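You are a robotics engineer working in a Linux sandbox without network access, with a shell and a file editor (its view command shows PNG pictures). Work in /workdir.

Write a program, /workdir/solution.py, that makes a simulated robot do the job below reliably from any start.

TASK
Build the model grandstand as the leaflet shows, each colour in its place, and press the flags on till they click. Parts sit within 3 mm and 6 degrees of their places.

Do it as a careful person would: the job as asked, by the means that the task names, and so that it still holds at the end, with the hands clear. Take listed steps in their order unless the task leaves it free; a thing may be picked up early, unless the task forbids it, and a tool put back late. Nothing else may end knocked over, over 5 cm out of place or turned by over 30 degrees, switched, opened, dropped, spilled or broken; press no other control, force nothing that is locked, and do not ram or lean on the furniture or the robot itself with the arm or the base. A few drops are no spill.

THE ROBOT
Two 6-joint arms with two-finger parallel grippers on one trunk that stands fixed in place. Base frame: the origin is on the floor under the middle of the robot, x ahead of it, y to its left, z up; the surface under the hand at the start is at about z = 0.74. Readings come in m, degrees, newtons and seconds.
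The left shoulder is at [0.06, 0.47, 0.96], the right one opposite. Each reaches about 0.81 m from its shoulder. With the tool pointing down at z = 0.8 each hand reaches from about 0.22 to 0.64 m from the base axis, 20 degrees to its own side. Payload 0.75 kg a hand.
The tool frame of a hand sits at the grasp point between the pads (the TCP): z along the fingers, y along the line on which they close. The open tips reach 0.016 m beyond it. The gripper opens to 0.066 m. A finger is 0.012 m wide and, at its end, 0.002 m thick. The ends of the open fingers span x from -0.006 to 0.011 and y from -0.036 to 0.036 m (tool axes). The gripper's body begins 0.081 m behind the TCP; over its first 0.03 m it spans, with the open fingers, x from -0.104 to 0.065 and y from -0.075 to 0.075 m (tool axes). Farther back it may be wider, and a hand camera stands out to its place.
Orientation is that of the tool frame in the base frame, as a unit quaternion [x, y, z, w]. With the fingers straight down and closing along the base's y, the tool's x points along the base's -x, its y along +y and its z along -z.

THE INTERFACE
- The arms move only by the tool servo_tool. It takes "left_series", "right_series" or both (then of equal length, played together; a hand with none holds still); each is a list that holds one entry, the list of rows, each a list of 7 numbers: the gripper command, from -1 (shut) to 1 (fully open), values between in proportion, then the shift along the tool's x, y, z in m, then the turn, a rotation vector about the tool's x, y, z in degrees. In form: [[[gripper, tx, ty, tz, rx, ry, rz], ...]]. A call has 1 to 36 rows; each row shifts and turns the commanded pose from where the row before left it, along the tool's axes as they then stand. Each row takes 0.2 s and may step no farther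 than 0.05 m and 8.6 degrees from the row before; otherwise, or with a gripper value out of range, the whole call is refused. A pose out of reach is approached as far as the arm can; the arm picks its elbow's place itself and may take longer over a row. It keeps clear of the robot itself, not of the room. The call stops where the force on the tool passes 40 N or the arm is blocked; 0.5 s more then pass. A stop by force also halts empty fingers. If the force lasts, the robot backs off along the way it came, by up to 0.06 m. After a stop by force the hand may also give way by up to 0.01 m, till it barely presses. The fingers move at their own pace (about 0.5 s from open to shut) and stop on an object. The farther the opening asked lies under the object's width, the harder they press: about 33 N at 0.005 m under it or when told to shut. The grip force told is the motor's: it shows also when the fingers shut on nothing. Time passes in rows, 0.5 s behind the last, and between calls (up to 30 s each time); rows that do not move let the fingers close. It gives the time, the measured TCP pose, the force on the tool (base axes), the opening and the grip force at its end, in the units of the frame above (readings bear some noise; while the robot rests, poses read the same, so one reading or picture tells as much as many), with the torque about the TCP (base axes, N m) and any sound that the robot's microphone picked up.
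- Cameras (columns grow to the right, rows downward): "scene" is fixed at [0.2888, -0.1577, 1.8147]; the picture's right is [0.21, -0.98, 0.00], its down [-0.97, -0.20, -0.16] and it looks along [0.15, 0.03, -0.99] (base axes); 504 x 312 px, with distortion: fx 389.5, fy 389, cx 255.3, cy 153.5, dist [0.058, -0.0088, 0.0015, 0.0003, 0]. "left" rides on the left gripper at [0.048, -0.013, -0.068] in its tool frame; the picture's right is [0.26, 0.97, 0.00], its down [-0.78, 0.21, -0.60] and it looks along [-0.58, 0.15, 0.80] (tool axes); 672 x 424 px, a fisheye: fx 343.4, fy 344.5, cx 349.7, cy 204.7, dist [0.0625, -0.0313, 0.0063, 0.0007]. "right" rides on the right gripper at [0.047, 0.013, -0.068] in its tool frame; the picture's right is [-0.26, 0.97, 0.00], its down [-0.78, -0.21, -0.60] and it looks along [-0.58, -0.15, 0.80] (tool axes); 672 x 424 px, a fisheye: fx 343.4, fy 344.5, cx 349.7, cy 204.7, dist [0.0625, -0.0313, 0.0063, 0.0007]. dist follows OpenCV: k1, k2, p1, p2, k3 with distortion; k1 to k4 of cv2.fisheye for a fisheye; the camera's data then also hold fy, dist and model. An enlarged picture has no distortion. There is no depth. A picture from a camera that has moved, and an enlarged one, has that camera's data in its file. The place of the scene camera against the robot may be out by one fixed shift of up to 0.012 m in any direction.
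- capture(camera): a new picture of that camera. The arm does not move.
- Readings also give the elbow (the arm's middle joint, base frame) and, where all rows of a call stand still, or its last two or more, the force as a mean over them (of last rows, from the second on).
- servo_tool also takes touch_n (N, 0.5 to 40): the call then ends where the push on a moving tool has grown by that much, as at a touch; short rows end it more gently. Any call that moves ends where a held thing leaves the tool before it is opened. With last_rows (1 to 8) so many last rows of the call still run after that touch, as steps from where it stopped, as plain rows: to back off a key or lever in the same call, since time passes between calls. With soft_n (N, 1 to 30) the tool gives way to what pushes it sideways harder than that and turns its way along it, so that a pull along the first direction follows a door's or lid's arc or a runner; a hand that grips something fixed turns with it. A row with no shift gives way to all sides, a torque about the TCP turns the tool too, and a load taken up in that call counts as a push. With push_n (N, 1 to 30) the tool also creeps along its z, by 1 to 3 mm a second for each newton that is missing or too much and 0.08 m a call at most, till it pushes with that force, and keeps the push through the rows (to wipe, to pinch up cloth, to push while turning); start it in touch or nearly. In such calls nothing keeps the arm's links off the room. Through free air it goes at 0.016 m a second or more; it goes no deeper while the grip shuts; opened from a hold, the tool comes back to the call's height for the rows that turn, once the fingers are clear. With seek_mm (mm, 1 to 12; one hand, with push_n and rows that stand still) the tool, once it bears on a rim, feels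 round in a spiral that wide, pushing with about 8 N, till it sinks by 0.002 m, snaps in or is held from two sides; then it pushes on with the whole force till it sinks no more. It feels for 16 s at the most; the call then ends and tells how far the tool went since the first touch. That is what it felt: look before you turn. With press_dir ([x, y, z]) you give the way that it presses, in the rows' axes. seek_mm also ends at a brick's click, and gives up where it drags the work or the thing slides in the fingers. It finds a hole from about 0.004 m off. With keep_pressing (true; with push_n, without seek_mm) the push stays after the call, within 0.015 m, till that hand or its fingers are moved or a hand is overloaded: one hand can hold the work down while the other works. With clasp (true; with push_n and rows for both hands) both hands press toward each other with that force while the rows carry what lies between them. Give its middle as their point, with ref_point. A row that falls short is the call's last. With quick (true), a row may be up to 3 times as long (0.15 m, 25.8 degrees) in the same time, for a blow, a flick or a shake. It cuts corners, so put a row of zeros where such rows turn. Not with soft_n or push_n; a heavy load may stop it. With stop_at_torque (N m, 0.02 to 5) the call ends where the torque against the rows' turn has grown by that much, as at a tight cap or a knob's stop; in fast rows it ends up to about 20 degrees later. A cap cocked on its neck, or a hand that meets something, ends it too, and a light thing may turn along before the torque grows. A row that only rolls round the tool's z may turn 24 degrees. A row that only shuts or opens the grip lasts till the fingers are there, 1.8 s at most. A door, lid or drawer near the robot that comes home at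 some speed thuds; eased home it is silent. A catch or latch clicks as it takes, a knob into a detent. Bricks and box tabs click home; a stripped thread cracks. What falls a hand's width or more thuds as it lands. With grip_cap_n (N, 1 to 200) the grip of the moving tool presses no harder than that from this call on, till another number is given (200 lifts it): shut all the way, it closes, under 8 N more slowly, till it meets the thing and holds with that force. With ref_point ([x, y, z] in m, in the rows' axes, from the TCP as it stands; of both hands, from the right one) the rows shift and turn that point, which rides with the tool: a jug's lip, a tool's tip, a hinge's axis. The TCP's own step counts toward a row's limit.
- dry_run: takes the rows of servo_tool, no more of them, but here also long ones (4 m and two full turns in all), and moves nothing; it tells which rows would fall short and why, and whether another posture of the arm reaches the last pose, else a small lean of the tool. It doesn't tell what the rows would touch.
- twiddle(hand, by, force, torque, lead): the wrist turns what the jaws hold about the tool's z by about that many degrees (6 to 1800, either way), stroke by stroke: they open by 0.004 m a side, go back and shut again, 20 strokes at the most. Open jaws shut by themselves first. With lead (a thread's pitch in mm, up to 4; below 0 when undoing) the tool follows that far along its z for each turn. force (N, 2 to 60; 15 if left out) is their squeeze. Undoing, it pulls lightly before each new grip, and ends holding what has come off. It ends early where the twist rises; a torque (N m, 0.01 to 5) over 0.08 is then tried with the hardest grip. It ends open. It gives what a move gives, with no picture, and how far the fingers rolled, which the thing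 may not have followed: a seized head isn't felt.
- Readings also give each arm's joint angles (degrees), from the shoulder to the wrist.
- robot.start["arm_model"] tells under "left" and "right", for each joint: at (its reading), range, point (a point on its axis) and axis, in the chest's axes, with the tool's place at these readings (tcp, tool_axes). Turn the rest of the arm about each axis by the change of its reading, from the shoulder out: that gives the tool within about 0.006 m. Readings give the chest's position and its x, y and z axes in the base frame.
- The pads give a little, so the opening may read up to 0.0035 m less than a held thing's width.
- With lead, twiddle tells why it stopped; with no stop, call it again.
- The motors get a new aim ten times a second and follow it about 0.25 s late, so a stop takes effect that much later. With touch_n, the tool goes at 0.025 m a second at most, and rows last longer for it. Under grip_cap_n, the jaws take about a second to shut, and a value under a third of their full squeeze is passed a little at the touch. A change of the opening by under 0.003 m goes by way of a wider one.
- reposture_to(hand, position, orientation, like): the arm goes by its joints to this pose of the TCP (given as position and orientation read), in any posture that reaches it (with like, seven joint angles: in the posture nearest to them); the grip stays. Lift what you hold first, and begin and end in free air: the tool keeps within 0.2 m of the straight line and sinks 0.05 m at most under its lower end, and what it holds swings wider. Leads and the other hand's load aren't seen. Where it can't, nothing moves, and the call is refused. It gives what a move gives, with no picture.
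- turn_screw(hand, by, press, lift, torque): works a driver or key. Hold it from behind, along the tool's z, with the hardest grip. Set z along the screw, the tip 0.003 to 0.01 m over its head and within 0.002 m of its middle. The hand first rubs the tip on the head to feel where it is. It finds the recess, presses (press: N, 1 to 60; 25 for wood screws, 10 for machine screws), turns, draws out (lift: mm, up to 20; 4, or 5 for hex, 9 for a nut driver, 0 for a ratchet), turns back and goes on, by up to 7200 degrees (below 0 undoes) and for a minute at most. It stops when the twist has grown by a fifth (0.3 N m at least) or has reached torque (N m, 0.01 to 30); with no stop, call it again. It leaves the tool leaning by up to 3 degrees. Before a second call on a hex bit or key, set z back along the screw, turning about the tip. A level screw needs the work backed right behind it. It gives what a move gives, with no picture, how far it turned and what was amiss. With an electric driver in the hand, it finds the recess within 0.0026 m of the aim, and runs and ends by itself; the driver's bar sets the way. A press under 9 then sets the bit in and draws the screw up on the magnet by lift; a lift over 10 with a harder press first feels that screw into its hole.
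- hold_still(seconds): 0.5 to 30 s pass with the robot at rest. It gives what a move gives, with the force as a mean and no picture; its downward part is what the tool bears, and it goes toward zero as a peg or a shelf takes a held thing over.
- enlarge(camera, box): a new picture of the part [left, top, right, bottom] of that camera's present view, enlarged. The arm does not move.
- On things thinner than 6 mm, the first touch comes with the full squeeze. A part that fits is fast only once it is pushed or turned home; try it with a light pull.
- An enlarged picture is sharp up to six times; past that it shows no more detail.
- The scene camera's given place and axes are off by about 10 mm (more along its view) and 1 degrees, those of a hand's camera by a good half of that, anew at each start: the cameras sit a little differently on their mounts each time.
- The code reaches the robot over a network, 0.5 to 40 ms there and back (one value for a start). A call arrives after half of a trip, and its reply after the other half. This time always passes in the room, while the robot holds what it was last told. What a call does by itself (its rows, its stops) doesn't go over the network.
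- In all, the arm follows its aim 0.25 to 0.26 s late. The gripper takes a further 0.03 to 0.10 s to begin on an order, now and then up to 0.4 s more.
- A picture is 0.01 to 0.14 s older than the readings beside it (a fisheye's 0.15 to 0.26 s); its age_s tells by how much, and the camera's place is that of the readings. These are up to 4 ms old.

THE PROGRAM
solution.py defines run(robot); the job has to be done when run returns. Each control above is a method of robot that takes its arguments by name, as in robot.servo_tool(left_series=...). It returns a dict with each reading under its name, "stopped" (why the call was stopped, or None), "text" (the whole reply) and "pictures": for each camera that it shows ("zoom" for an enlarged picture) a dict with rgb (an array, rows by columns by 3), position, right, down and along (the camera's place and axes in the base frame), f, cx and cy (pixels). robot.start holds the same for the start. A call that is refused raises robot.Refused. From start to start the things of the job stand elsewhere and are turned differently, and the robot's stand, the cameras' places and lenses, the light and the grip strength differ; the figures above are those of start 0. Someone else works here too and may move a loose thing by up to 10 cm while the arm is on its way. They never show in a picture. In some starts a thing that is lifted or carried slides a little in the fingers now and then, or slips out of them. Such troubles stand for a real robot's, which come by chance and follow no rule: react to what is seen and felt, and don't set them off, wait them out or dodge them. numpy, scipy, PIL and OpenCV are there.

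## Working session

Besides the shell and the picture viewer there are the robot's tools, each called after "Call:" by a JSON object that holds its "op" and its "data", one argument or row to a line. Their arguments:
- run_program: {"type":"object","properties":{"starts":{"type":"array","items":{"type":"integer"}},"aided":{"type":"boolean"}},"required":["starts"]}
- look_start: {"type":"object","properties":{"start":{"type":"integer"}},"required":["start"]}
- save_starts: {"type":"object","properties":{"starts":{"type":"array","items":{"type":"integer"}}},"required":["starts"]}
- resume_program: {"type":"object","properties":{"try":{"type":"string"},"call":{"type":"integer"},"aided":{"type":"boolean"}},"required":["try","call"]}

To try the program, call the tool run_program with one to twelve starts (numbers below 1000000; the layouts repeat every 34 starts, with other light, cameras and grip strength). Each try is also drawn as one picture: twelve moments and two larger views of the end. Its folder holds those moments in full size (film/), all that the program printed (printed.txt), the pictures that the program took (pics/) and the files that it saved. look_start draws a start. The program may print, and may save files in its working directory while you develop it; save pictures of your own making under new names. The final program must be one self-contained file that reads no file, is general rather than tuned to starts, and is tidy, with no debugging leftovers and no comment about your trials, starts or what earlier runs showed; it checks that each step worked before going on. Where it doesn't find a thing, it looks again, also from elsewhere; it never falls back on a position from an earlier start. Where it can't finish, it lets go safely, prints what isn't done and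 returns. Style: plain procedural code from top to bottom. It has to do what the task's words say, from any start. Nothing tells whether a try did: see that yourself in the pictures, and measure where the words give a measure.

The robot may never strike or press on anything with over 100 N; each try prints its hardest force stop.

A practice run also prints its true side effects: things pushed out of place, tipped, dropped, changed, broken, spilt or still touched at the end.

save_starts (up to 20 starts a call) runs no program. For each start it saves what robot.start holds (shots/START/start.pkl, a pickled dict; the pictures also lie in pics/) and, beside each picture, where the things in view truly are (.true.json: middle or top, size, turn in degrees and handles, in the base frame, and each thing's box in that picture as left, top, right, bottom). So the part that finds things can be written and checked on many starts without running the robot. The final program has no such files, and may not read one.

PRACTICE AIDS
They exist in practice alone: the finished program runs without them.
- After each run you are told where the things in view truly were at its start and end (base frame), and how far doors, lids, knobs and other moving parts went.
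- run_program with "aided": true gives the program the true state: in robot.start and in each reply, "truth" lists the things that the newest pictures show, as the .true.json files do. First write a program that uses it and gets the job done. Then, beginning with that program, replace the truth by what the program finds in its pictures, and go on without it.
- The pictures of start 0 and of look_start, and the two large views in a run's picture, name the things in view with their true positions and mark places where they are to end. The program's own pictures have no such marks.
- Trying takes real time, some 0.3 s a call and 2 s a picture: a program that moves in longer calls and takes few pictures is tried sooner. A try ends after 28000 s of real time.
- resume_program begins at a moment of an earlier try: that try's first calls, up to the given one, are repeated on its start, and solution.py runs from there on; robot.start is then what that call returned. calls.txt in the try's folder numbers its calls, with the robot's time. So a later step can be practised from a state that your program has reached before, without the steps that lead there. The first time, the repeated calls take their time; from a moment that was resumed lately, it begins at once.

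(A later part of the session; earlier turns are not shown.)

View /tmp/w188.png

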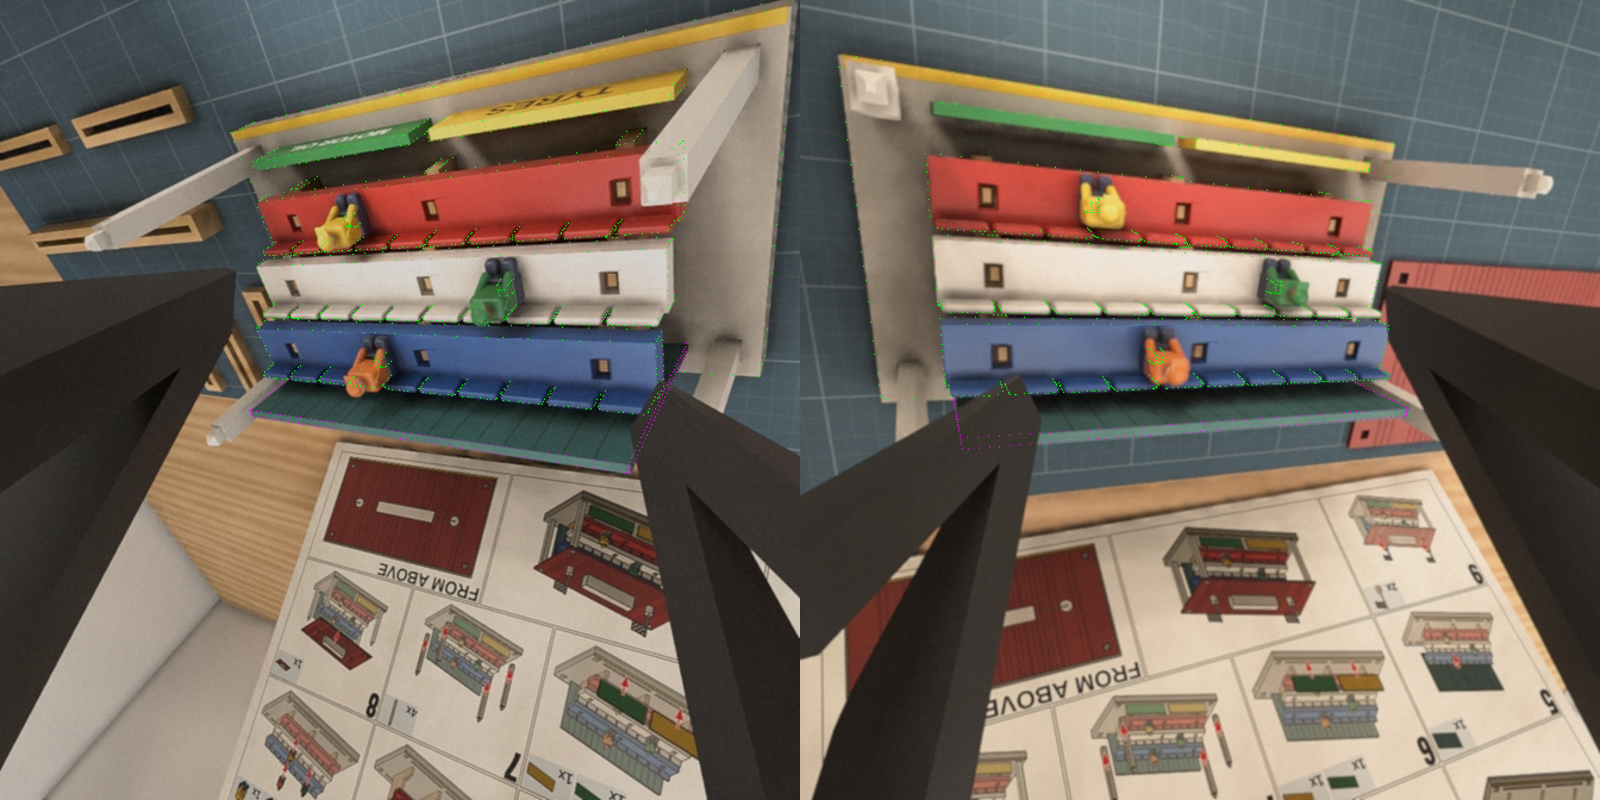

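View /tmp/g.png

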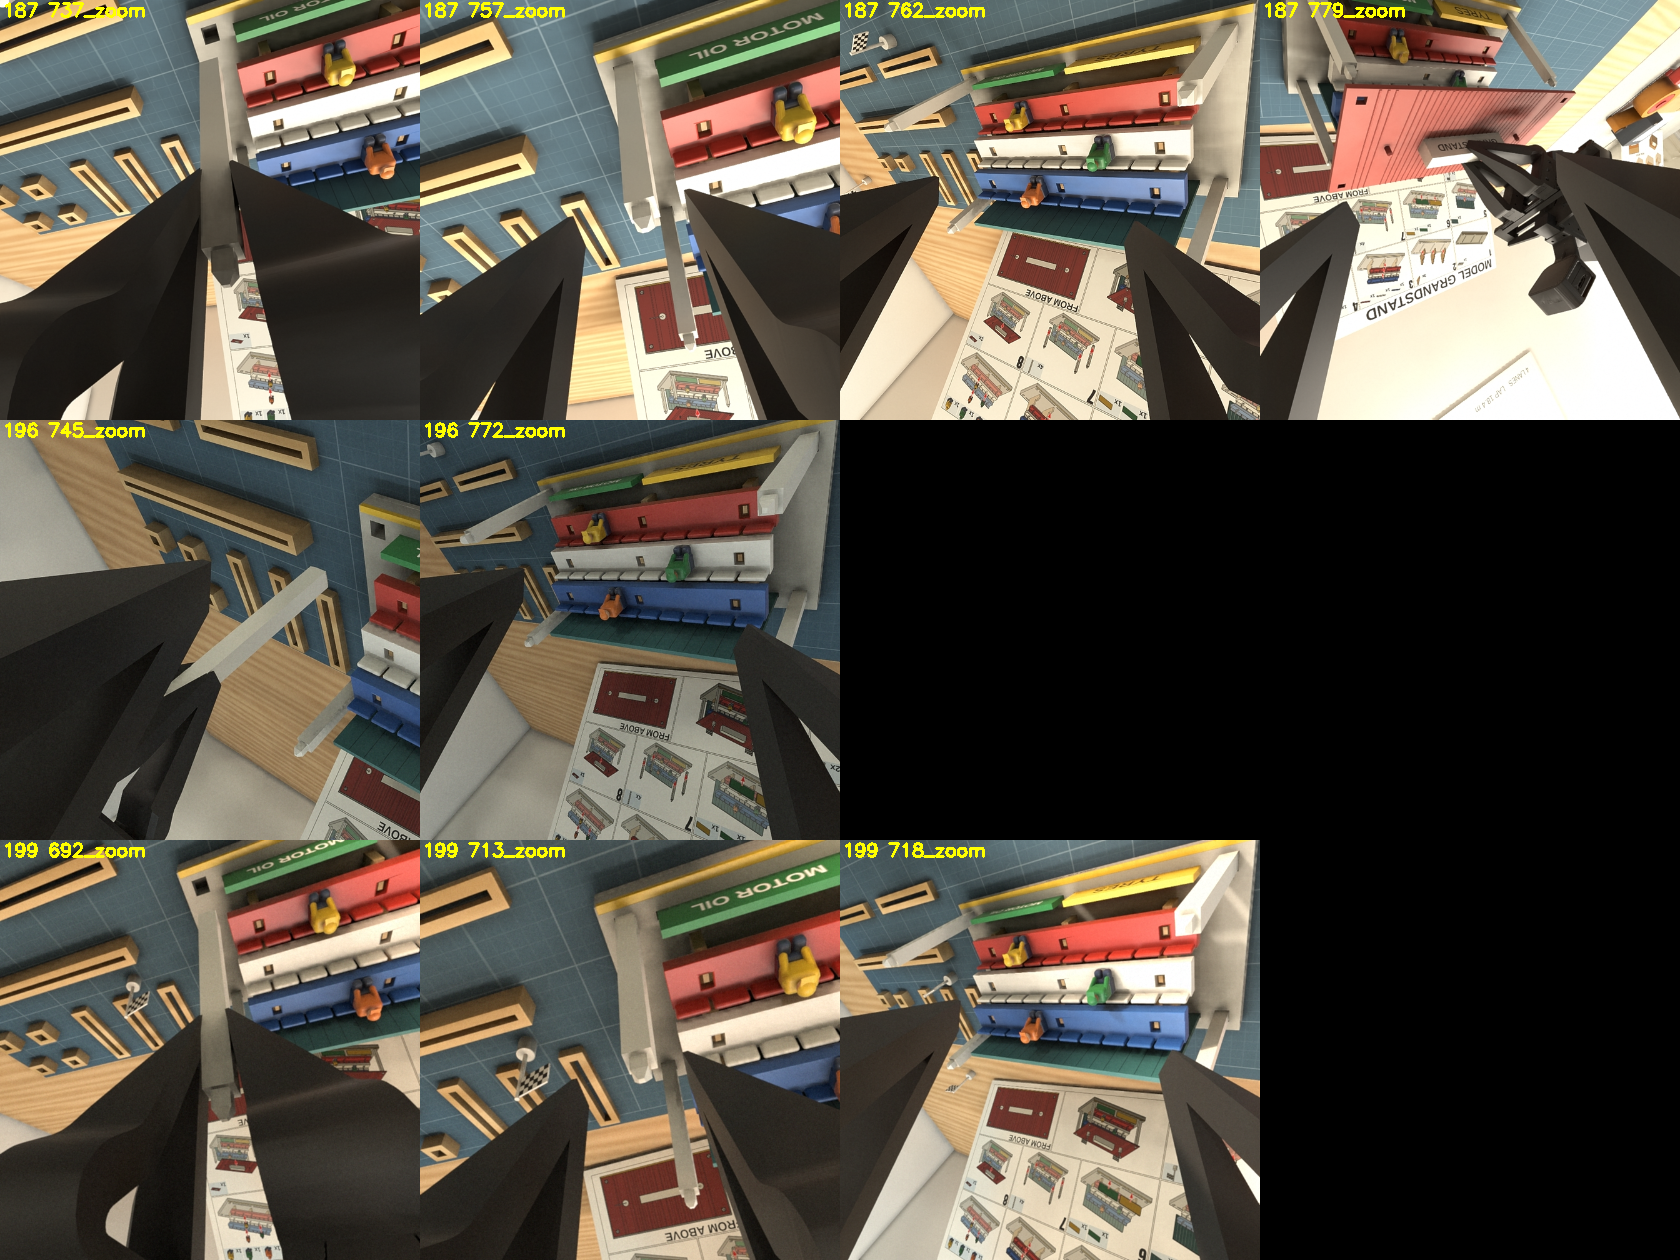

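```bash
cd /workdir && timeout 100 python /tmp/wall.py runs/042_start187 0.4706,-0.025 762 763; timeout 100 python /tmp/wall.py runs/042_start196 0.469,-0.0235 772; timeout 100 python /tmp/wall.py runs/042_start199 0.4713,-0.074 718; cmp solution.py runs/042_start199/solution.py && echo "solution.py is the tested file"; grep -n -i "start [0-9]\|trial\|debug\|TODO" solution.py | head; tail -42 solution.py
```

```text
762 ref 0.64 wall 0.74 212 middle mm [1.45 0.05 0.01] lean deg 1.89
763 ref 0.68 wall 0.77 167 middle mm [ 1.42  0.16 -0.01] lean deg 1.82
772 ref 0.61 wall 0.66 211 middle mm [ 0.19 -0.25  0.04] lean deg 0.27
718 ref 0.65 wall 0.71 210 middle mm [-1.78 -0.38  0.  ] lean deg -2.26
solution.py is the tested file

def prepare(world):
    """Brings out the small parts that the model would shut in. A base plate that lies at the very end of the
    arms' reach is drawn nearer by a frame in its middle slot; that frame then goes on to the left slot."""
    left, middle = world["parts"][:2]
    world["pull"] = 0.036 * (place(world["plate"])[0, 3] > 0.545)
    for part in [part for part in world["parts"] if part["shape"]["frail"] and part["known"]]:
        for _ in range(3):
            if try_step(world, bring_out, part):
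                break
    for _ in range(6):
        if world["pull"]:
            try_step(world, next_step, middle)
    if middle["built"]:
        swap(left, middle)
    middle["built"], world["pull"] = False, 0.0


def build(world):
    """Builds part after part. The model is looked over before the roof goes on, and at the end."""
    roof = world["parts"][-1]["support"]
    while part := next_part(world):
        part["steps"] += 1
        try_step(world, next_step, part)
        if part["built"] and any(next_part(world) is each for each in (roof, None)):
            attempt(world, review)


def run(robot):
    world = make_world(robot)
    if attempt(world, get_bearings) or attempt(world, get_bearings):
        attempt(world, survey, world["parts"])
        prepare(world)
        build(world)
    for arm in world["arms"]:
        if arm["held"]:
            attempt(world, put_aside, arm)
    for arm in world["arms"]:
        attempt(world, go_home, arm)
    for part in world["parts"]:
        if not part["built"] or part["clicks"] and not part["clicked"]:
            print(f"not done: the {part['name']} " + ("didn't click" if part["built"] else "is not in its place"))
```

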